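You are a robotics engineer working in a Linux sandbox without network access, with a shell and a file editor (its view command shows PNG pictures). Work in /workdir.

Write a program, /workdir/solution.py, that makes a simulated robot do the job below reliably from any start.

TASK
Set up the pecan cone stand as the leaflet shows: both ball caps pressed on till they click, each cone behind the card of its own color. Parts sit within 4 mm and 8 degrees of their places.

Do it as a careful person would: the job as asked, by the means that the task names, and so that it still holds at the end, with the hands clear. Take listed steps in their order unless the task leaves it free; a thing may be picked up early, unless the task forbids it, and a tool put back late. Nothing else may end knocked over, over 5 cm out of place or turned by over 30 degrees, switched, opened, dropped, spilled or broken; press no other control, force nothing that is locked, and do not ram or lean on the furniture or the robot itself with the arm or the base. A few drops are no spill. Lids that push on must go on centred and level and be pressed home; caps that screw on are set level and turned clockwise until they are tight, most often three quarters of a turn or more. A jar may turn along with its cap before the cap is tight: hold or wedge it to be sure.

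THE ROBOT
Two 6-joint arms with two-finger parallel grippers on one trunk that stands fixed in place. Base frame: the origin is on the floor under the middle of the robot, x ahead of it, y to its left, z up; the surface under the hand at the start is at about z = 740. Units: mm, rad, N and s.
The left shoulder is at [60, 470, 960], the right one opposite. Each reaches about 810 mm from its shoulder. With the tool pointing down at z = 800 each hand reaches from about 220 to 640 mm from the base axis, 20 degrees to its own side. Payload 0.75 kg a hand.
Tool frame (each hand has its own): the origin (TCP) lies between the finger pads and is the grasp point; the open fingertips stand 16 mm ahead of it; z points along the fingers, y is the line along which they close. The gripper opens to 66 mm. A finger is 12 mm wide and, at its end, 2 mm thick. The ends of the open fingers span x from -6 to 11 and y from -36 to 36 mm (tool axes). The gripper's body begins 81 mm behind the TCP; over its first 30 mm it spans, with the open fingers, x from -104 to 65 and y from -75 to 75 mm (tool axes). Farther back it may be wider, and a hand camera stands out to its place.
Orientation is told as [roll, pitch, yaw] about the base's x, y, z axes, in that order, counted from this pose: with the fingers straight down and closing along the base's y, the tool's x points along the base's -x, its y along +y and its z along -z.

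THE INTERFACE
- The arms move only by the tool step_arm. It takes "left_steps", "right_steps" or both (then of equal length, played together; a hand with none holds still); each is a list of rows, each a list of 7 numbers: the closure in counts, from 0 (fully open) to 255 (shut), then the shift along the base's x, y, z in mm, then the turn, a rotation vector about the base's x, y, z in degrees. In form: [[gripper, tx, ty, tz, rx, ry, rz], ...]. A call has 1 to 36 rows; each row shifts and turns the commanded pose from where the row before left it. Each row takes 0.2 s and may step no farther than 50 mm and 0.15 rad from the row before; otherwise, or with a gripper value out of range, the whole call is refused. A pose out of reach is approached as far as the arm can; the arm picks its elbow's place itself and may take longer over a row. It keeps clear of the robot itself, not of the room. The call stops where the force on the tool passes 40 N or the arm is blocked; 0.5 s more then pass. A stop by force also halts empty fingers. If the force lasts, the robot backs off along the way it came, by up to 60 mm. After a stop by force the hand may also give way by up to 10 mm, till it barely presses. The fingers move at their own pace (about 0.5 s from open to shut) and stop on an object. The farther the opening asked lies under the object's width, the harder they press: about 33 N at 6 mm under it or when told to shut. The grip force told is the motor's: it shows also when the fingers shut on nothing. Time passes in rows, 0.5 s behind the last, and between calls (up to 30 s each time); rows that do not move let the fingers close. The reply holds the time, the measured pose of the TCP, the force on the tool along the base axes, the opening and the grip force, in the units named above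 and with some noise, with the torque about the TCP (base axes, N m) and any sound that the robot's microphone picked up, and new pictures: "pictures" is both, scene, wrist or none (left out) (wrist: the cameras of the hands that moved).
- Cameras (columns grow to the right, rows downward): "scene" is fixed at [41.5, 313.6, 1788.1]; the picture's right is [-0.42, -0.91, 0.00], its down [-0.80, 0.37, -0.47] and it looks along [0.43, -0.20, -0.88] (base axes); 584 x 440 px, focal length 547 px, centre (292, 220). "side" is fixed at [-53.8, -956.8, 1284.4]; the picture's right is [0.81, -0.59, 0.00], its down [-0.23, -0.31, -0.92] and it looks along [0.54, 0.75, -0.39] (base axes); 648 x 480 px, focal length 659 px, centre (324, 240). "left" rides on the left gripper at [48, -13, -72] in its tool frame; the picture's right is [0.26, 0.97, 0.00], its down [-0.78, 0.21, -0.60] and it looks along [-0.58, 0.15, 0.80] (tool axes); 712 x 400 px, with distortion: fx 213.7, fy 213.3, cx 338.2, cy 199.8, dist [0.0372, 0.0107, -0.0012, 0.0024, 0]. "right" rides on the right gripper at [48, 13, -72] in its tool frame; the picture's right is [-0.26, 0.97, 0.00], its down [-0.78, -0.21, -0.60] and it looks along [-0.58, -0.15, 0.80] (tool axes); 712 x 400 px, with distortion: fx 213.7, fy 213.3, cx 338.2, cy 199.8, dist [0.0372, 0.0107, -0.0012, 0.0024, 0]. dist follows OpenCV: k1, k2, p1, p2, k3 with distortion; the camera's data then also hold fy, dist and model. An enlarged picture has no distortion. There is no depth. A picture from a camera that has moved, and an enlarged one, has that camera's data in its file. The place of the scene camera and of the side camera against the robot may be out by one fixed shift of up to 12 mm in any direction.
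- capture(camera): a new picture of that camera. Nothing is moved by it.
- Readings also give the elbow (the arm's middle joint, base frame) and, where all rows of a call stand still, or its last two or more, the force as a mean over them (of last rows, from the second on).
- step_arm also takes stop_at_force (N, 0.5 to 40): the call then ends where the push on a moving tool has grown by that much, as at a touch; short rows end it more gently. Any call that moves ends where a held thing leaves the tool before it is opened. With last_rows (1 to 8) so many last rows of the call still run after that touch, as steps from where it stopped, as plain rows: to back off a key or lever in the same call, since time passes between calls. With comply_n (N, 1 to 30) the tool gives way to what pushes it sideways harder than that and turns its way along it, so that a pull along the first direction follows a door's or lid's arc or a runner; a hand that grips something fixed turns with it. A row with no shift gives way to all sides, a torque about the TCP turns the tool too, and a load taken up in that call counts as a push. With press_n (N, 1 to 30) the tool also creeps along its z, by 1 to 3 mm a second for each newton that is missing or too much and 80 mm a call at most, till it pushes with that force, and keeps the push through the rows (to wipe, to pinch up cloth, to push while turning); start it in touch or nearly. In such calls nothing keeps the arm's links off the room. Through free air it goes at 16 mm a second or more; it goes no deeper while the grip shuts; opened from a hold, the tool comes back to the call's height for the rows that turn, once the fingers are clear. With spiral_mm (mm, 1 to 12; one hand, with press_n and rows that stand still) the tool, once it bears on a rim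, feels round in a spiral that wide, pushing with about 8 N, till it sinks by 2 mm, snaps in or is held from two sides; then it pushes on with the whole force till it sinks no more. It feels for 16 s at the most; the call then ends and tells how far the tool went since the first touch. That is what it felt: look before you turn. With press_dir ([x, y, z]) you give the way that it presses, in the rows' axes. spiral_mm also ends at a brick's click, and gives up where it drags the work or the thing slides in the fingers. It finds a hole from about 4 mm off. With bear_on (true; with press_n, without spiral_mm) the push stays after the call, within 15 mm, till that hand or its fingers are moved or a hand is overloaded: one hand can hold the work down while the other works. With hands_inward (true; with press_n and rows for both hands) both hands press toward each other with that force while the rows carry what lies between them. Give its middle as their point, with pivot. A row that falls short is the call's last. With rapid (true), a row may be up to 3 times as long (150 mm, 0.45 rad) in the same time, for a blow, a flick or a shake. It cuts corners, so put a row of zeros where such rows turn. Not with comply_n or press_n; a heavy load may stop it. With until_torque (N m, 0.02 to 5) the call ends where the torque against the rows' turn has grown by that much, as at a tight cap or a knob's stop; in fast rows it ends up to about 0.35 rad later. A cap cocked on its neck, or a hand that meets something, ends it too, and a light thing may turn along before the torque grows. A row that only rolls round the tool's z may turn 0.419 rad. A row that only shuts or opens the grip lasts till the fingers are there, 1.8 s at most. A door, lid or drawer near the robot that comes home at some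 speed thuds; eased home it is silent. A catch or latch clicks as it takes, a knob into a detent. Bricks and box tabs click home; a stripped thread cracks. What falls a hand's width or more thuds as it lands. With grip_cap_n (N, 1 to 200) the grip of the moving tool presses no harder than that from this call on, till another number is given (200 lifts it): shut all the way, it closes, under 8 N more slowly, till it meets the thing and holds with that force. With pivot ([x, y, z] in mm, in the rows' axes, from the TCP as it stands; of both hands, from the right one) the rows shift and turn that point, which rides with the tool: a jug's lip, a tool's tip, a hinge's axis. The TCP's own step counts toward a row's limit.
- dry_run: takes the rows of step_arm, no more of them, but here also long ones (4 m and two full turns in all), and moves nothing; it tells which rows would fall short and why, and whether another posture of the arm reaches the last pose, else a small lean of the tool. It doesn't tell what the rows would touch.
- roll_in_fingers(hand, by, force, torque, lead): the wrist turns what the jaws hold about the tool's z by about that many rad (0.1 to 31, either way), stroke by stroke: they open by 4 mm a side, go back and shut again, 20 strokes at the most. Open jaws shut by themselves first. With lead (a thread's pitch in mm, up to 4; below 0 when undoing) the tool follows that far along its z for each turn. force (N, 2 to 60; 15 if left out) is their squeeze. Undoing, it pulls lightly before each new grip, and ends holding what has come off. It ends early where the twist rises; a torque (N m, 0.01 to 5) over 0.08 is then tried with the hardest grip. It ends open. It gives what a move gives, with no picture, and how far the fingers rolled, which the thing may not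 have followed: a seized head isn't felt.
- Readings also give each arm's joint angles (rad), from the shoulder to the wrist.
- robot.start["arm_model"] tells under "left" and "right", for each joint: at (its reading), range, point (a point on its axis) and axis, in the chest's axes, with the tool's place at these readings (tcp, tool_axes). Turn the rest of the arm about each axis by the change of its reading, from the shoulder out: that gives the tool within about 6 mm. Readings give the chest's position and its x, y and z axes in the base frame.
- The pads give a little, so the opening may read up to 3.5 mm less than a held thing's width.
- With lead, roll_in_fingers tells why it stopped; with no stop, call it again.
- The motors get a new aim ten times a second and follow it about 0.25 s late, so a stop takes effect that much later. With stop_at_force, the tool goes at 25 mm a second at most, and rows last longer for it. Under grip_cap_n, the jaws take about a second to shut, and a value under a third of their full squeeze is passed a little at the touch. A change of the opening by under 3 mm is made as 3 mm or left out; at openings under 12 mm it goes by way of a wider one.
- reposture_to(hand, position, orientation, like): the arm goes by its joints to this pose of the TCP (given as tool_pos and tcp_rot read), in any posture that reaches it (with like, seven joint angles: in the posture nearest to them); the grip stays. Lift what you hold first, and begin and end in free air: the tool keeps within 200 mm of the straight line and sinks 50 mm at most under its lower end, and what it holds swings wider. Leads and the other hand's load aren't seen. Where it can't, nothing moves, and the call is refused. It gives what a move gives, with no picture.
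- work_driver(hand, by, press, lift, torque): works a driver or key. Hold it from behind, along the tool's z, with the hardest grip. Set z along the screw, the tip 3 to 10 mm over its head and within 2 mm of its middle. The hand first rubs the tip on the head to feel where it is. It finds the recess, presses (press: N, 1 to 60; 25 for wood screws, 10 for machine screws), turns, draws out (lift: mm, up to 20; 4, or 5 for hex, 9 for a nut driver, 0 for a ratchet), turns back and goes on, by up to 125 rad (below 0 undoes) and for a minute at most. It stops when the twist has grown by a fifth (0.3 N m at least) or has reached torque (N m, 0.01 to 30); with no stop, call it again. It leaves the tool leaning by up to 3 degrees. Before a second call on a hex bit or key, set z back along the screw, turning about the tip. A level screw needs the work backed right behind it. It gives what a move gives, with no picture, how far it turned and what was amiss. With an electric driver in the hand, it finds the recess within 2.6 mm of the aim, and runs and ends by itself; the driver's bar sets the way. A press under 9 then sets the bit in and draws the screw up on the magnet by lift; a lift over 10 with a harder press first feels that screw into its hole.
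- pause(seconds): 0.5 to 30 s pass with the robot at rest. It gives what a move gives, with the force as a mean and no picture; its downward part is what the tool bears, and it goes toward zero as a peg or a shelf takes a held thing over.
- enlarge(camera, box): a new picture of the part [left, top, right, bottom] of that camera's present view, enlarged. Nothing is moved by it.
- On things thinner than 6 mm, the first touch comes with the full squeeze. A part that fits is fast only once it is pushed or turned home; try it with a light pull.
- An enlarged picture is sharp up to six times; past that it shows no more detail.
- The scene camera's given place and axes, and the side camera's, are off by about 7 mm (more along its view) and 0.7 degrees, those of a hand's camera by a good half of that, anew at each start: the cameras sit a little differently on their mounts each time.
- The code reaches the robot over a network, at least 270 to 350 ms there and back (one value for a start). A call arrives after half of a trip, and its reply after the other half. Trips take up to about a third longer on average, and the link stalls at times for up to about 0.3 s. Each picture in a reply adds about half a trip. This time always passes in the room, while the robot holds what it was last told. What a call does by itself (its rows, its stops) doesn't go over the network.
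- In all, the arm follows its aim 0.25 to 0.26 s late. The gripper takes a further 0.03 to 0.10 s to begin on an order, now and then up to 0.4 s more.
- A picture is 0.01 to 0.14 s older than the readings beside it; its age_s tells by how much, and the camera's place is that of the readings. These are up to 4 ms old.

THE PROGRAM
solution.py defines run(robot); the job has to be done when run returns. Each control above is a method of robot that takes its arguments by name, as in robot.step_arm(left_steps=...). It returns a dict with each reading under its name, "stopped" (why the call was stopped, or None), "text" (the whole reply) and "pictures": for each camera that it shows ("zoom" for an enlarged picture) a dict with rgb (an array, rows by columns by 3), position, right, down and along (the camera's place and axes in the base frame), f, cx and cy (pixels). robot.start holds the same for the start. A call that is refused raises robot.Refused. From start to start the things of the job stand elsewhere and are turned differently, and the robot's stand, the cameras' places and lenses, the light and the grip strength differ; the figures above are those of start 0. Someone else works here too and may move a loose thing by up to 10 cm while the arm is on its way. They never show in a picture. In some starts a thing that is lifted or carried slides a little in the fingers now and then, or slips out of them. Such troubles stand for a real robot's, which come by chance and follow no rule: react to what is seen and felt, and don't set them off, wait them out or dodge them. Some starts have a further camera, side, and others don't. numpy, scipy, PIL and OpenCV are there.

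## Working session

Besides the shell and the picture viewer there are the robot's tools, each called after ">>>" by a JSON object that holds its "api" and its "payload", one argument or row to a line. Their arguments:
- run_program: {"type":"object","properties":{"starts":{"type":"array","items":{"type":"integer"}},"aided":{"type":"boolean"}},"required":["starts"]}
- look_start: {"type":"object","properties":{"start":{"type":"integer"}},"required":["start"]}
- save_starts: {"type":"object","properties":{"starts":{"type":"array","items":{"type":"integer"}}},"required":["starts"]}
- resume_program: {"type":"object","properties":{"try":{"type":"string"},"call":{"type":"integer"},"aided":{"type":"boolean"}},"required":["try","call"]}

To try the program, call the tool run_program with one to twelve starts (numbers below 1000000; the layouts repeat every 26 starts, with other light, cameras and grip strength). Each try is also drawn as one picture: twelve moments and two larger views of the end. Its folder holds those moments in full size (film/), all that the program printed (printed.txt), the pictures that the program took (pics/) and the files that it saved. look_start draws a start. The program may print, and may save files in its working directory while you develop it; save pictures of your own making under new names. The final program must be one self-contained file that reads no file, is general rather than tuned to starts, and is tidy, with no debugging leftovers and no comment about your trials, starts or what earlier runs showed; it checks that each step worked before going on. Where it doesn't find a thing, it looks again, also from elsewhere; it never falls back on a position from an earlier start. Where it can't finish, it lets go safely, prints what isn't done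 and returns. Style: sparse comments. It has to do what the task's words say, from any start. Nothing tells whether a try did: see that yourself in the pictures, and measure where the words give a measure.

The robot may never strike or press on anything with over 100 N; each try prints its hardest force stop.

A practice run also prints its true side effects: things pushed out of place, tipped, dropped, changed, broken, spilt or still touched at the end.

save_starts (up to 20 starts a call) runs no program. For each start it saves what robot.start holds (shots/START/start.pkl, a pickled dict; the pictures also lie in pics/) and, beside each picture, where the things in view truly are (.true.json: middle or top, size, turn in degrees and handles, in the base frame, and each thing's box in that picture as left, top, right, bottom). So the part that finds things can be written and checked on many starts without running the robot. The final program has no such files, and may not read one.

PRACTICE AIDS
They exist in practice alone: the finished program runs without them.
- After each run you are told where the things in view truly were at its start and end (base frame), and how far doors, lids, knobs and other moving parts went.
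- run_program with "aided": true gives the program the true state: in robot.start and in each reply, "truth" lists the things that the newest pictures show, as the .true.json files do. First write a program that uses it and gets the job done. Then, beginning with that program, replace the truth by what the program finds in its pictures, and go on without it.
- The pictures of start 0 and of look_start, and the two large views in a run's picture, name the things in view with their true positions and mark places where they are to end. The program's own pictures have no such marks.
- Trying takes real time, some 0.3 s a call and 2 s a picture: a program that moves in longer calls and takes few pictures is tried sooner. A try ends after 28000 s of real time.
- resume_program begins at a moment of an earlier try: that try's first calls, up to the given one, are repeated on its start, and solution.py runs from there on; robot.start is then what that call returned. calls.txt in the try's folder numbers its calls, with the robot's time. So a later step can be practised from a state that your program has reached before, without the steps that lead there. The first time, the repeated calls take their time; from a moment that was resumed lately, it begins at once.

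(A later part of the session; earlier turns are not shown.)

```bash
cd /workdir; cat /tmp/dry0.txt; grep -v "descend\|^ " runs/027_start0/dev.txt | cut -c1-210 | head -190
```

```text
0 ok 107s calls 369 rows 3853 pics 300
   L:shelf10 lay(321,374,0) L:shelf10 lay(332,374,10) L:base15 slid(412,25,-5) R:board10 >10 R:board50 >50 L:shelf10 >10 L:shelf10 >10 R:cap0 >0 R:cap30 >30 L:cone19 >60 L:cone19 >60 L:cone19 >60 R:post20 >20 R:post50 >50 R:sign0 hand >45 L:cone21 lay(541,258,1) L:cone29 >50 L:cone11 lay(553,404,1) L:cone49 >30 L:cone11 lay(553,338,1) L:cone59 >20 R:card10 >15 R:card10 >15 R:card20 >23
[0] resume /workdir/runs/026_start0/ck/348.pkl 1.8275759294151144
[348] grasp left blue cone at [398. 411. 741.] lean 19
[349] set_fingers 58 -> 58.0
[351] look1 left0.82 blue cone 0.80 d[-0.9 -0.7  0. ] [ 0.  -0.   0.3] lb[-0.6 -0.  -0.7]0.36 0.2s
[353] review []
[356] move miss [3.6 0.3 1.1] [-0.1 -0.7  0.1] z 768.1 F [-7.2, 1.0, 2.5]
[357] set_fingers 0 -> 41.4
[358] move miss [ 2.3 -0.2  2.6] [-0.2 -0.7 -0.1] z 777.7 F [3.5, -1.4, -5.5]
[359] move miss [ 0.2 -0.   0.8] [-0.  -0.4 -0.1] z 806.9 F [4.0, 1.0, -5.6]
[359] put_up left blue back cone
[364] look2 left0.80,scene0.90,side0.89 blue cone 0.81 d[ 0.8  0.1 -1.4] [-0.4  0.1 -0. ] | base 0.92 d[ 0.2 -0.1  0. ] [-0.  0. -0.] lb[ 0.4 -0.2 -1. ]0.27 1.1s
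[365] move miss [-1.5  0.6 -0.9] [ 0.5 -0.1  0. ] z 939.5 F [1.1, 0.4, 3.9]
[369] look3 left0.61,scene0.90,side0.92 blue cone 0.88 d[ 0.7 -0.3 -1.2] [ 0.1  0.  -0. ] | base 0.77 d[-0.1 -0.   0. ] [-0.  0. -0.] lb[ 0.8 -0.  -2. ]0.30 2.0s
[371] move miss [0.7 0.5 1. ] [ 0.1 -0.   0.3] z 911.9 F [0.5, -0.8, 3.0]
[372] move miss [ 0.6 -0.5 -0.1] [-0.   0.1 -0.1] z 895.0 F [1.7, -0.6, 2.9]
[373] set_fingers 58 -> 57.6
[374] move miss [-1.6  1.7 -1.3] [0.2 0.2 0. ] z 935.8 F [1.1, -1.1, -4.3]
[377] look4 left0.88,scene0.90,side0.89 blue cone 0.68 d[ 0.8  0.6 -1.5] [ 0.2 -0.   0.1] lb[0.6 0.2 0.1]0.17 2.2s
[377] holds True blue back cone off [ 0.1 -0.2 -0.2] tilt 0.3
[377] CHECKPOINT blue back cone wall 145s
[377] grasp left green cone at [397. 334. 741.] lean 19
[378] set_fingers 58 -> 57.6
[380] look5 left0.89 green cone 0.89 d[-0.3  0.5  0. ] [-0.   0.   0.1] lb[ 0. -0.  0.]0.24 0.3s
[382] review []
[386] move miss [1.  0.2 0.1] [-0.2 -0.1  0.1] z 769.3 F [-5.6, 1.6, 3.2]
[387] set_fingers 0 -> 42.2
[388] move miss [0.6 0.2 1.4] [-0.1 -0.3  0.1] z 779.7 F [0.8, -0.4, -5.5]
[389] move miss [1.5 0.4 2.2] [-0.  -0.2  0.2] z 807.5 F [1.1, -0.6, -6.4]
[389] put_up left green back cone
[393] look6 left0.77,scene0.92,side0.80 green cone 0.78 d[-2.2  0.4 -3. ] [-0.3  0.2 -0.2] | base 0.87 d[-0.1 -0.2  0. ] [ 0.  -0.   0.1] lb[-0.2  0.6 -2. ]0.20 2.7s
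[394] move miss [ 1.5 -0.5  2.1] [-0.  -0.1 -0. ] z 939.7 F [-1.5, 0.4, 2.1]
[398] look7 left0.81,scene0.90,side0.82 green cone 0.91 d[ 0.1 -0.2  0.3] [ 0.1 -0.  -0. ] | base 0.83 d[ 0.1 -0.   0. ] [ 0. -0. -0.] lb[-1.5 -0.1 -1.1]0.05 1.1s
[400] move miss [1.  0.2 1. ] [-0.1 -0.3  0.3] z 915.5 F [0.4, -1.5, 3.3]
[401] move miss [ 0.7 -0.6  0.3] [-0.  -0.   0.2] z 898.2 F [0.5, -0.8, 2.3]
[402] set_fingers 58 -> 58.1
[403] move miss [ 0.2 -0.5  1.5] [ 0.1  0.1 -0.1] z 935.4 F [0.6, -1.6, -4.9]
[406] look8 left0.86,scene0.92,side0.80 green cone 0.61 d[ 0.4 -1.5 -1. ] [-0.4  0.1  0.2] lb[-1.  -0.1 -1. ]0.08 2.3s
[406] holds True green back cone off [-0.2 -0.6 -0.2] tilt 0.3
[406] CHECKPOINT green back cone wall 210s
[406] grasp left red cone at [397. 258. 741.] lean 19
[407] set_fingers 58 -> 58.1
[409] look9 left0.90 red cone 0.90 d[-0.8  0.1  0. ] [-0.   0.   0.2] lb[-0.3 -0.3  0.7]0.16 0.1s
[411] review []
[413] move miss [ 2.4 -0.3  1.4] [-0.1 -0.4  0.1] z 767.9 F [-2.6, 1.2, 2.2]
[414] set_fingers 0 -> 41.4
[415] move miss [ 2.5 -0.3  3.2] [-0.  -0.5  0. ] z 776.0 F [9.2, -4.8, -6.1]
[416] move miss [ 1.3 -0.5  2.1] [-0.1 -0.3 -0. ] z 803.8 F [0.8, 0.3, -6.5]
[416] put_up left red back cone
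[420] look10 left0.88,scene0.94,side0.81 red cone 0.94 d[-3.8 -0.2 -2.2] [-0.6  0.5 -0.1] | base 0.87 d[-0.4 -0.1  0. ] [-0.  0.  0.] lb[-1.8  0.1 -1.1]0.06 2.5s
[421] move miss [-0.2 -0.5  0.2] [-0.1 -0.3  0.3] z 940.1 F [-0.4, -1.4, 2.9]
[425] look11 left0.78,scene0.93,side0.81 red cone 0.92 d[0.5 0.  0.1] [ 0.2 -0.1 -0.1] | base 0.82 d[0.2 0.1 0. ] [ 0. -0.  0.] lb[-0.9  0.  -1. ]0.07 1.1s
[427] move miss [ 0.2 -0.6  0.7] [-0.1  0.1  0. ] z 913.5 F [0.0, -1.7, 2.7]
[428] move miss [-0.  -0.1 -0.9] [-0.1  0.1  0.2] z 897.1 F [0.7, -0.9, 3.2]
[429] set_fingers 58 -> 58.3
[430] move miss [ 1.2 -0.2  1.6] [-0.2 -0.1  0. ] z 934.7 F [0.6, -0.9, -6.5]
[433] look12 left0.80,scene0.94,side0.80 red cone 0.66 d[ 0.2 -0.6 -2.3] [-0.2 -0.4  0.2] lb[-1.1  0.4 -0.9]0.09 2.7s
[433] holds True red back cone off [-0.  -0.1 -0.4] tilt 0.5
[433] CHECKPOINT red back cone wall 268s
[433] grasp right post at [ 472. -227.  746.] lean 30
[434] set_fingers 32 -> 32.5
[436] look13 right0.68 post 0.89 d[0.3 1.1 0. ] [0. 0. 0.] rb[-0.2  0.4 -0.6]0.31 0.3s
[438] review []
[441] move miss [-0.3 -0.7  1.4] [ 0.1 -0.  -0.1] z 815.9 F [0.2, -0.7, 4.0]
[442] set_fingers 0 -> 16.5
[443] move miss [ 0.1 -0.6 -0.2] [ 0.1 -0.3 -0.1] z 828.9 F [1.0, 0.5, -5.6]
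[444] move miss [ 0.4 -0.5  0.7] [ 0.1 -0.1 -0. ] z 858.2 F [0.8, 0.8, -6.0]
[444] put_up right left sign post
[449] look14 right0.87,scene0.90,side0.89 post 0.94 d[-0.8  0.1  1.6] [0.2 0.3 0. ] | base 0.88 d[-0.3 -0.3  0. ] [ 0.   0.  -0.2] rb[0.4 0.7 0.4]0.18 0.8s
[453] look15 right0.84,scene0.90,side0.89 post 0.93 d[-0.2  0.1  0.2] [-0.1  0.   0. ] | base 0.87 d[ 0.  -0.1  0. ] [-0.  0.  0.] rb[0.3 0.9 0.7]0.08 1.0s
[455] move miss [ 0.2 -0.1 -1.2] [ 0.3  0.  -0. ] z 941.9 F [0.3, -1.3, 3.1]
[456] move miss [-0.9 -0.8 -2.4] [-0.   0.5 -0.2] z 934.9 F [2.0, 9.1, 8.8]
[457] push (4, 4, 4, 0, 0) at [326.4  94.2 935. ] F [-2.0, -5.2, 3.2] w 16.5 
[460] look16 right0.82,scene0.89,side0.89 post 0.93 d[-0.7 -0.6  0.2] [-0.6  0.6 -0. ] | base 0.86 d[0.1 0.1 0. ] [-0.  0. -0.] rb[0.2 0.8 0.7]0.05 0.8s
[460] holds True left sign post off [0.1 0.8 0.8] tilt 0.7
[461] set_fingers 32 -> 32.5
[462] move miss [ 0.  -0.4  0.6] [ 0.2 -0.  -0.1] z 971.9 F [0.9, 1.9, -5.2]
[465] look17 right0.87,scene0.90,side0.89 post 0.92 d[-0.1 -0.1 -0.3] [ 0.8 -0.1  0.1] rb[0.4 0.6 0.6]0.18 0.8s
[465] holds True left sign post off [0.  0.3 0.4] tilt 0.1
[465] CHECKPOINT left sign post wall 331s
[465] grasp right post at [ 555. -221.  746.] lean 50
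[466] set_fingers 32 -> 32.5
[468] look18 right0.83 post 0.80 d[-0.3  0.6  0. ] [0.  0.  0.1] rb[-0.1  1.2 -0.4]0.23 0.2s
[470] review []
[474] move miss [ 1.2  0.8 -0.4] [-0.  -0.2 -0.1] z 816.2 F [-3.8, -3.4, 2.8]
[475] set_fingers 0 -> 16.5
[476] move miss [0.5 0.2 1.4] [ 0.3 -0.2 -0.3] z 827.5 F [7.5, 6.3, -6.1]
[477] move miss [-0.3 -1.2  0.8] [-0.   0.  -0.5] z 856.7 F [1.0, 0.4, -6.3]
[477] put_up right right sign post
[481] look19 right0.87,scene0.87,side0.89 post 0.95 d[-0.2  0.   0.5] [0.3 0.3 0. ] | base 0.86 d[0.  0.1 0. ] [-0.  -0.  -0.1] rb[ 0.4  0.1 -0.8]0.15 0.9s
[485] look20 right0.88,scene0.87,side0.89 post 0.93 d[-0.1  0.1  0.1] [-0.1 -0.  -0. ] | base 0.86 d[0. 0. 0.] [-0. -0. -0.] rb[ 0.1  0.2 -0.6]0.13 0.8s
[487] move miss [0.5 0.4 0.2] [-0.1  0.1 -0.3] z 940.8 F [2.9, 2.3, 4.1]
[488] move miss [ 0.4  0.  -2.6] [-0.4  0.2 -0.1] z 935.6 F [0.8, 1.4, 4.0]
[489] push (4, 4, 4, 0, 0) at [545.2  67.  935.5] F [-2.9, -3.3, 2.1] w 16.5 
[492] look21 right0.91,scene0.86,side0.90 post 0.95 d[0.8 0.3 0.6] [ 0.2 -0.2  0. ] | base 0.86 d[0.4 0.1 0. ] [-0.  0. -0.] rb[ 0.9  0.4 -0.1]0.28 0.7s
[492] holds True right sign post off [0.1 0.2 1. ] tilt 0.6
[493] set_fingers 32 -> 32.5
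[494] move miss [-0.8 -1.3  0.6] [-0.1  0.  -0. ] z 972.8 F [2.0, 2.3, -5.8]
[497] look22 right0.88,scene0.86,side0.91 post 0.93 d[-0.5 -0.1 -0.4] [-0.5  0.3 -0. ] rb[ 0.8  0.1 -0.6]0.20 0.9s
[497] holds True right sign post off [0.3 0.5 0.6] tilt 0.1
[497] CHECKPOINT right sign post wall 397s
[497] grasp right sign at [ 517. -409.  740.] lean 0
[498] set_fingers 34 -> 32.5
[500] look23 right0.96 sign 0.96 d[2.1 0.4 0. ] [0.  0.  0.1] rb[-0.6 -0.5  0.1]0.18 0.2s
[502] review []
[507] move miss [ 0.8 -0.8 -1. ] [ 0.   0.  -0.1] z 783.0 F [0.2, -0.2, 3.4]
[508] set_fingers 0 -> 15.2
[509] move miss [ 2.3 -0.4  3.8] [ 0.1 -0.7  0.1] z 791.3 F [0.6, -0.4, -7.1]
[510] move miss [ 1.7 -0.7  1.9] [ 0.  -0.4 -0.2] z 814.4 F [2.1, -0.2, -7.0]
[512] set_fingers 34 -> 34.4
[516] look24 left0.89,right0.96 sign 0.95 d[ 1.  -0.5  1.1] [ 0.1 -0.2 -0.2] lb[-1.5 -0.3 -2.3]0.30 rb[ 1.  -0.5 -0.5]0.20 2.1s
[519] move miss [ 0.6  0.1 -1.1] [ 0.2 -0.1  0.2] z 1054.1 F [-1.8, 12.9, -3.3]
[520] set_fingers 0 -> 15.2
[521] set_fingers 34 -> 34.2
[522] move miss [-4.6  1.9  5.5] [ 1.1 -0.2  0.4] z 1111.5 F [-5.8, -11.0, -15.3]
[523] put_up left sign
[527] look25 left0.63,scene0.85,side0.87 sign 0.78 d[-3.1 -0.9  2.6] [-3.   0.6  0.2] | base 0.87 d[-0.2  0.1  0. ] [-0.   0.  -0.1] lb[ 0.3 -0.8  0.6]1.00 3.6s
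[531] look26 left0.60,scene0.87,side0.88 sign 0.79 d[ 0.5  1.8 -0.4] [ 2.1 -0.1 -0.1] | base 0.87 d[0.1 0.2 0. ] [-0.  0.  0.] lb[ 0.7 -0.5  0.3]0.86 2.9s
[534] move miss [-0.3  0.1 -0.3] [0.1 0.1 0.1] z 984.2 F [-0.1, -0.9, 2.8]
[535] move miss [-0.7  0.9 -2.7] [0.4 0.3 0.3] z 976.5 F [0.4, -1.2, 4.5]
[536] push (4, 4, 4, 0, 0) at [383.1  85.9 976.5] F [-1.6, 0.2, 3.8] w 15.2 
[539] look27 left0.63,scene0.87,side0.90 sign 0.84 d[-0.1  1.  -0.1] [ 1.3  0.2 -0.4] | base 0.88 d[ 0.2 -0.   0. ] [-0.   0.  -0.1] lb[ 0.4 -0.1  0.8]0.85 1.3s
[539] holds True sign off [-0.9 -0.9  0.3] tilt 0.8
[540] set_fingers 34 -> 34.2
[541] move miss [-0.1  0.7 -0.1] [0.3 0.1 0. ] z 1012.1 F [1.2, -0.8, -5.4]
[544] look28 left0.82,scene0.84,side0.91 sign 0.93 d[0.6 1.4 0.1] [0.3 0.1 0.6] lb[-1.  1. -2.]0.13 1.3s
[544] holds True sign off [-0.2 -0.1  0.5] tilt 1.1
[544] CHECKPOINT sign wall 506s
[544] grasp left blue cone at [558. 258. 741.] lean 21
[545] set_fingers 58 -> 58.1
[548] look29 left0.94 blue cone 0.91 d[-0.3 -0.2 -0. ] [-0.   0.  -0.1] lb[ 0.3 -0.5  0.6]0.25 0.3s
[550] review []
[552] move miss [-0.8 -0.1 -1.4] [-0.1 -0.1 -0.2] z 770.4 F [-13.1, 4.5, 3.7]
[553] set_fingers 0 -> 42.4
[554] move miss [-0.8  1.7  1.8] [0.3 0.1 0.3] z 782.0 F [1.9, -0.6, -6.0]
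[555] move miss [-2.   2.4 -1.7] [0.6 0.4 0.2] z 813.7 F [1.9, -0.7, -5.9]
[555] lay [550. 258. 741.]
[559] look30 left0.92,scene0.93,side0.85 blue cone 0.70 d[2.8 0.9 0.7] [ 0.1 -0.7 -0.6] lb[0.6 0.1 0.5]0.30 2.0s
[561] move miss [-0.5  1.1 -1.2] [0.  0.  0.1] z 770.6 F [2.1, 1.0, 5.3]
[562] set_fingers 58 -> 58.3
[563] move miss [-0.5  0.2  1.4] [ 0.  -0.1  0.1] z 807.3 F [1.7, -1.1, -5.6]
[564] look31 left0.92 blue cone 0.94 d[ 0.6 -1.2  0. ] [-0.  0. -0.] lb[ 0.1 -0.   0.5]0.14 0.2s
[564] CHECKPOINT blue front cone wall 557s
[564] grasp left blue cone at [551. 256. 741.] lean 29
[565] set_fingers 58 -> 58.3
[567] look32 left0.84 blue cone 0.42 d[-1.   0.8  0. ] [ 0.  -0.   0.2] lb[-0.1 -0.   0.9]0.56 0.6s
[569] review []
[569] TROUBLE the blue cone isn't to be seen where it should be
[569] recover ...
[579] review []
[579] recover lost []
[579] grasp left blue cone at [550. 257. 741.] lean 29
[580] set_fingers 58 -> 58.3
[582] look33 left0.83 blue cone 0.39 d[ 0.1 -0.   0. ] [0. 0. 0.] lb[-0.2  0.4  0.9]0.55 0.7s
[584] review []
[584] TROUBLE the blue cone isn't to be seen where it should be
[584] recover ...
[594] review []
[594] recover lost []
[594] grasp left blue cone at [550. 257. 741.] lean 29
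[595] set_fingers 58 -> 58.3
[597] look34 left0.84 blue cone 0.39 d[ 0. -0. -0.] [-0. -0.  0.] lb[-0.2  0.1  0.8]0.55 0.8s
[599] review []
[599] TROUBLE the blue cone isn't to be seen where it should be
[599] recover ...
[609] review []
[609] recover lost []
[609] grasp left blue cone at [550. 257. 741.] lean 29
[610] set_fingers 58 -> 58.3
[612] look35 left0.84 blue cone 0.40 d[0. 0. 0.] [-0. -0. -0.] lb[-0.2  0.2  0.9]0.55 0.7s
[614] review []
[614] TROUBLE the blue cone isn't to be seen where it should be
[614] recover ...
[624] review []
[624] recover lost []
[624] grasp left blue cone at [550. 257. 741.] lean 29
[625] set_fingers 58 -> 58.3
[627] look36 left0.83 blue cone 0.41 d[-0.1 -0.   0. ] [-0.  -0.  -0.1] lb[-0.3  0.2  0.7]0.52 0.7s
[629] review []
[629] TROUBLE the blue cone isn't to be seen where it should be
[629] recover ...
[639] review []
[639] recover lost []
[639] grasp left blue cone at [550. 257. 741.] lean 29
[640] set_fingers 58 -> 58.3
[642] look37 left0.83 blue cone 0.39 d[ 0.  -0.1  0. ] [-0. -0.  0.] lb[-0.3  0.2  0.7]0.52 0.5s
[644] review []
[644] TROUBLE the blue cone isn't to be seen where it should be
[644] recover ...
[654] review []
[654] recover lost []
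```

View /workdir/runs/027_start0/film.png

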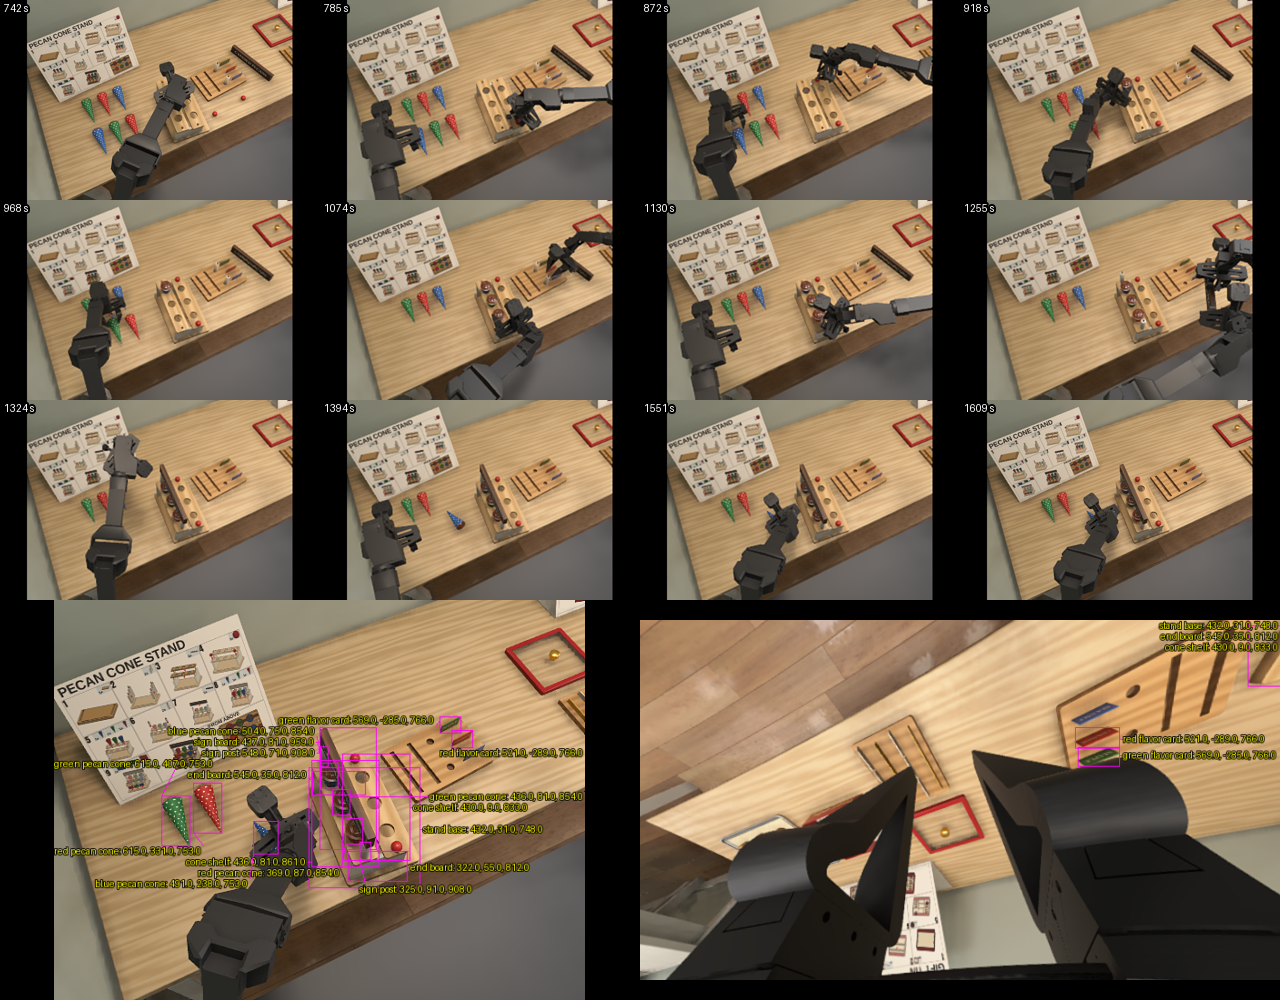

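```bash
cd /workdir; python3 - <<'E'
from PIL import Image
fs=['032','004','024','025']
ims=[Image.open(f'/workdir/runs/027_start0/looks/{f}.jpg') for f in fs]
W=Image.new('RGB',(1424,1280)); W.paste(ims[0],(0,0)); W.paste(ims[1].crop((0,0,712,400)),(712,0)); W.paste(ims[2],(0,400)); W.paste(ims[3].crop((0,0,1424,480)),(0,800)); W.save('/tmp/a.png')
E
```

```text
(no output)
```

View /tmp/a.png

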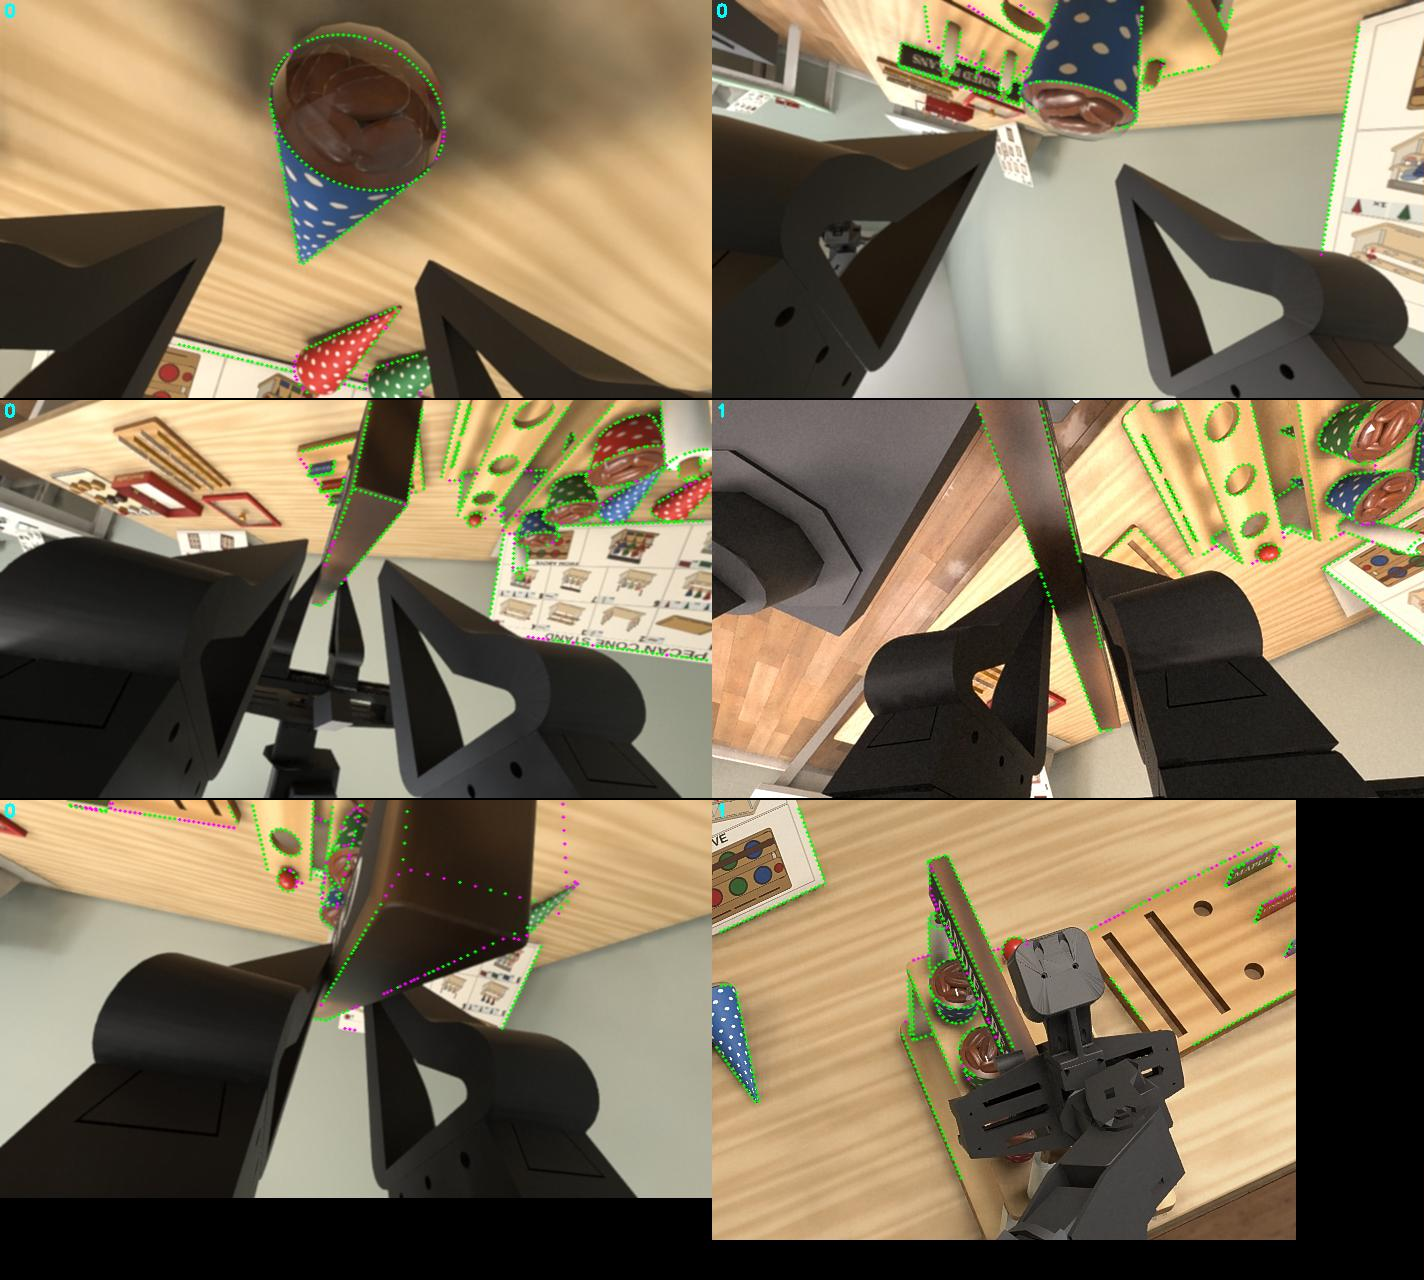

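```bash
cd /workdir && wc -l src/* dev/*.py && cat src/a_geom.py src/b_shape.py
```

```text
   109 src/a_geom.py
   155 src/b_shape.py
   128 src/c_parts.py
   415 src/d_vision.py
   275 src/e_arm.py
   188 src/f_sight.py
   229 src/g_motion.py
   255 src/h_plan.py
   194 src/i_skill.py
   256 src/j_job.py
    22 dev/aims.py
    38 dev/basic.py
    72 dev/cal.py
     1 dev/cfg.py
    20 dev/det.py
    36 dev/dimfit.py
    46 dev/dry.py
     8 dev/ed.py
    22 dev/fake.py
    56 dev/fing.py
    87 dev/hooks.py
    17 dev/j.py
    45 dev/kin.py
     5 dev/lib.py
    32 dev/logr.py
     5 dev/mk.py
    27 dev/mkscenes.py
    23 dev/mkscenes2.py
    23 dev/models0.py
    23 dev/off.py
    14 dev/replay.py
    34 dev/t1.py
    23 dev/t2.py
    32 dev/t3.py
    17 dev/t4.py
    37 dev/t5.py
    27 dev/viz.py
  2996 total
import re
from contextlib import suppress
from copy import copy
from functools import cache, cached_property

import cv2
import numpy as np
from scipy.sparse import csr_array
from scipy.sparse.csgraph import dijkstra
from scipy.spatial import ConvexHull
from scipy.spatial.transform import Rotation

# ---------------------------------------------------------------- geometry

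X, Y, Z = np.eye(3)
DOWN = np.diag([-1.0, 1.0, -1.0])
rad, deg, norm = np.radians, np.degrees, np.linalg.norm


def rx(a):
    c, s = np.cos(a), np.sin(a)
    return np.array([[1, 0, 0], [0, c, -s], [0, s, c]])


def ry(a):
    c, s = np.cos(a), np.sin(a)
    return np.array([[c, 0, s], [0, 1, 0], [-s, 0, c]])


def rz(a):
    c, s = np.cos(a), np.sin(a)
    return np.array([[c, -s, 0], [s, c, 0], [0, 0, 1]])


def rot(v):
    return cv2.Rodrigues(np.asarray(v, float))[0]


def rotvec(R):
    return Rotation.from_matrix(R).as_rotvec()


def pose(R=None, p=(0, 0, 0)):
    T = np.eye(4)
    if R is not None:
        T[:3, :3] = R
    T[:3, 3] = p
    return T


def at(x=0.0, y=0.0, z=0.0, yaw=0.0):
    return pose(rz(yaw), (x, y, z))


def raised(T, height):
    return at(z=height) @ T


def backed(T, distance):
    return T @ at(z=-distance)


def inv(T):
    return pose(T[:3, :3].T, -T[:3, :3].T @ T[:3, 3])


def squared_up(T):
    U, _, V = np.linalg.svd(T[:3, :3])
    return pose(U @ V, T[:3, 3])


def apply(T, P):
    return np.asarray(P) @ T[:3, :3].T + T[:3, 3]


def unit(v):
    return v / np.maximum(norm(v, axis=-1, keepdims=True), 1e-12)


def wrap(a):
    return (a + np.pi) % (2 * np.pi) - np.pi


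def yaw_of(T):
    return np.arctan2(T[1, 0] - T[0, 1], T[0, 0] + T[1, 1])


def tilt_of(T):
    return np.arccos(np.clip(T[2, 2], -1, 1))


def twist(xi, pivot):
    """The motion that turns by xi[3:] about pivot and shifts by xi[:3]."""
    R = rot(xi[3:])
    return pose(R, pivot + xi[:3] - R @ pivot)


def untwist(M, pivot):
    return np.r_[apply(M, pivot) - pivot, rotvec(M[:3, :3])]


def between(A, B, t):
    R = rot(t * rotvec(B[:3, :3] @ A[:3, :3].T)) @ A[:3, :3]
    return pose(R, A[:3, 3] + t * (B[:3, 3] - A[:3, 3]))


def turn_onto(a, b):
    axis = np.cross(a, b)
    return rot(unit(axis) * np.arctan2(norm(axis), a @ b))


# ---------------------------------------------------------------- shapes

class Shape:
    """A rigid thing: sampled edges for the cameras, convex solids for hiding and collisions."""

    def __init__(self):
        # edge columns: point, tangent, normal of face one and of face two, spacing, face one is brighter
        self.edges = np.zeros((0, 14))
        # outline columns: point on the axis, radius, slope, spacing
        self.outlines = np.zeros((0, 6))
        self.balls, self.solids, self.corners = [], [], []

    def add(self, P, t, n1, n2, gap, bright):
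        rows = np.zeros((len(P), 14))
        rows[:, 0:3], rows[:, 3:6], rows[:, 6:9], rows[:, 9:12] = P, t, n1, n2
        rows[:, 12], rows[:, 13] = gap, bright
        self.edges = np.vstack([self.edges, rows])

    def line(self, a, b, n1, n2, bright=False, gap=1.5):
        a, b = np.array(a, float), np.array(b, float)
        n = max(1, round(norm(b - a) / gap - 0.1))
        self.add(a + np.outer((np.arange(n) + 0.5) / n, b - a), unit(b - a), n1, n2, gap, bright)

    def ring(self, centre, r, wall, face=Z, bright=False):
        n = max(16, round(r * 4 / 8) * 8)
        a = (np.arange(n) + 0.5) * 2 * np.pi / n
        out = np.c_[np.cos(a), np.sin(a), 0 * a]
        self.add(centre + r * out, np.cross(Z, out), face, wall * out, 2 * np.pi * r / n, bright)

    def rim(self, x, y, z, dx, dy, wall, corner=0.0):
        """The edges of a level rectangle; its walls face out (1) or in (-1)."""
        for n, t, half, length in ((X, Y, dx, dy), (-X, Y, dx, dy), (Y, X, dy, dx), (-Y, X, dy, dx)):
            mid = np.array([x, y, z]) + n * half / 2
            if length > 5:
                reach = t * (length / 2 - corner)
                self.line(mid - reach, mid + reach, Z, wall * n, True)

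    def prism(self, outline, thick, frame):
        """The edges of a counter-clockwise outline drawn out along the z of frame."""
        P = np.c_[outline, np.zeros(len(outline))] @ frame.T
        ez = frame[:, 2]
        sides = np.cross(unit(np.roll(P, -1, 0) - P), ez)
        for i, (a, b) in enumerate(zip(P, np.roll(P, -1, 0))):
            for s in (1, -1):
                self.line(a + s * ez * thick / 2, b + s * ez * thick / 2, sides[i], s * ez)
            if thick > 5:
                self.line(a - ez * thick / 2, a + ez * thick / 2, sides[i], sides[i - 1])

    def solid(self, points):
        points = np.array(points, float)
        self.solids.append(np.unique(ConvexHull(points).equations.round(5), axis=0))
        self.corners.append(points)

    def box(self, xs, ys, zs):
        self.solid([(x, y, z) for x in xs for y in ys for z in zs])

    def turned(self, x, y, z0, r0, z1, r1, drawn=True):
        """An upright cylinder or cone."""
        n = round((z1 - z0) / 1.5 - 0.1)
        t = (np.arange(n) + 0.5) / n
        one = np.ones(n)
        rows = np.c_[x * one, y * one, z0 + t * (z1 - z0), r0 + t * (r1 - r0), one * (r1 - r0) / (z1 - z0), 1.5 * one]
        if drawn:
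            self.outlines = np.vstack([self.outlines, rows])
        a = np.arange(10) * np.pi / 5
        self.solid([(x + r * np.cos(b), y + r * np.sin(b), z) for z, r in ((z0, r0), (z1, r1)) for b in a])

    def peg(self, x, y, z0, z1):
        self.turned(x, y, z0, 4.0, z1 - 2, 4.0)
        self.ring(np.array([x, y, z1]), 2.4, 1)

    def seen_from(self, eye):
        """Edge points facing eye: points, tangents, directions into face one, spacings, polarities."""
        E = self.edges
        ray = unit(eye - E[:, :3])
        one, two = (ray * E[:, 6:9]).sum(1), (ray * E[:, 9:12]).sum(1)
        into = np.cross(E[:, 3:6], E[:, 6:9])
        into *= -np.sign((into * E[:, 9:12]).sum(1))[:, None]
        keep = (np.maximum(one, two) > 0.05) & (np.minimum(abs(one), abs(two) + E[:, 13]) > 0.04)
        parts = [np.c_[E[:, :6], into, E[:, 12], E[:, 13] * (one > 0.1)][keep]]
        O = self.outlines
        if len(O):
            d = eye - O[:, :3]
            cos = (O[:, 3] + O[:, 4] * d[:, 2]) / np.maximum(np.hypot(d[:, 0], d[:, 1]), 1e-6)
            for s in (1, -1):
                a = np.arctan2(d[:, 1], d[:, 0]) + s * np.arccos(np.clip(cos, -1, 1))
                out = np.c_[np.cos(a), np.sin(a), 0 * a]
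                rows = np.c_[O[:, :3] + out * O[:, 3:4], unit(Z + out * O[:, 4:5]), -out, O[:, 5], 0 * a]
                parts.append(rows[abs(cos) < 0.9])
        for centre, r in self.balls:
            d = norm(eye - centre)
            w = (eye - centre) / d
            u = unit(np.cross(w, X + 0.31 * Y))
            a = np.arange(48)[:, None] * np.pi / 24
            out = np.cos(a) * u + np.sin(a) * np.cross(w, u)
            P = centre + w * r * r / d + out * r * np.sqrt(max(1 - (r / d) ** 2, 0))
            parts.append(np.c_[P, np.cross(w, out), -out, np.full(48, r * np.pi / 24), np.zeros(48)])
        return np.vstack(parts)

    def bound(self, pitch=5.0):
        P = np.vstack(self.corners)
        self.middle = (P.min(0) + P.max(0)) / 2
        self.radius = norm(P - self.middle, axis=1).max()
        self.box_half = np.ptp(P, axis=0) / 2
        self.wires = np.unique(np.vstack([hull_wires(c, pitch) for c in self.corners]).round(2), axis=0)
        return self


def hull_wires(corners, pitch):
    """Points along the edges of a convex solid."""
    hull = ConvexHull(corners)
    points = [corners]
    for face, plane, neighbours in zip(hull.simplices, hull.equations, hull.neighbors):
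        for k, other in enumerate(neighbours):
            a, b = corners[np.sort(np.delete(face, k))]
            if plane[:3] @ hull.equations[other, :3] < 0.999:
                points.append(np.linspace(a, b, int(norm(b - a) / pitch) + 2))
    return np.vstack(points)


def depth_in(shape, P):
    """How far the points lie inside the shape; below zero outside."""
    return np.max([-(P @ S[:, :3].T + S[:, 3]).max(1) for S in shape.solids], axis=0)


def hides(shape, eye, P, grow):
    """Which points the shape hides from eye, all in its own frame."""
    d = P - eye
    along = np.clip(d @ (shape.middle - eye) / (d * d).sum(1), 0, 1)
    near = np.flatnonzero(norm(eye + d * along[:, None] - shape.middle, axis=1) < shape.radius + max(grow, 0))
    hidden = np.zeros(len(P), bool)
    if len(near):
        d = d[near]
        end = 1 - 1.0 / norm(d, axis=1)
        for S in shape.solids:
            rate = d @ S[:, :3].T + 1e-9
            t = (grow - S[:, :3] @ eye - S[:, 3]) / rate
            enter = np.where(rate < 0, t, 0).max(1)
            leave = np.where(rate > 0, t, 1).min(1)
            hidden[near] |= (enter < np.minimum(leave, end)) & (enter > 0)
    return hidden


def gap(a, b, limit):
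    """About the least distance between two things, up to limit; below zero where they overlap."""
    if norm(a.middle - b.middle) > a.shape.radius + b.shape.radius + limit:
        return limit
    for one, other in ((a, b), (b, a)):
        P = apply(inv(other.T) @ one.T, one.shape.wires)
        P = P[(abs(P - other.shape.middle) < other.shape.box_half + max(limit, 0)).all(1)]
        if len(P):
            limit = min(limit, -depth_in(other.shape, P).max())
    return limit
```

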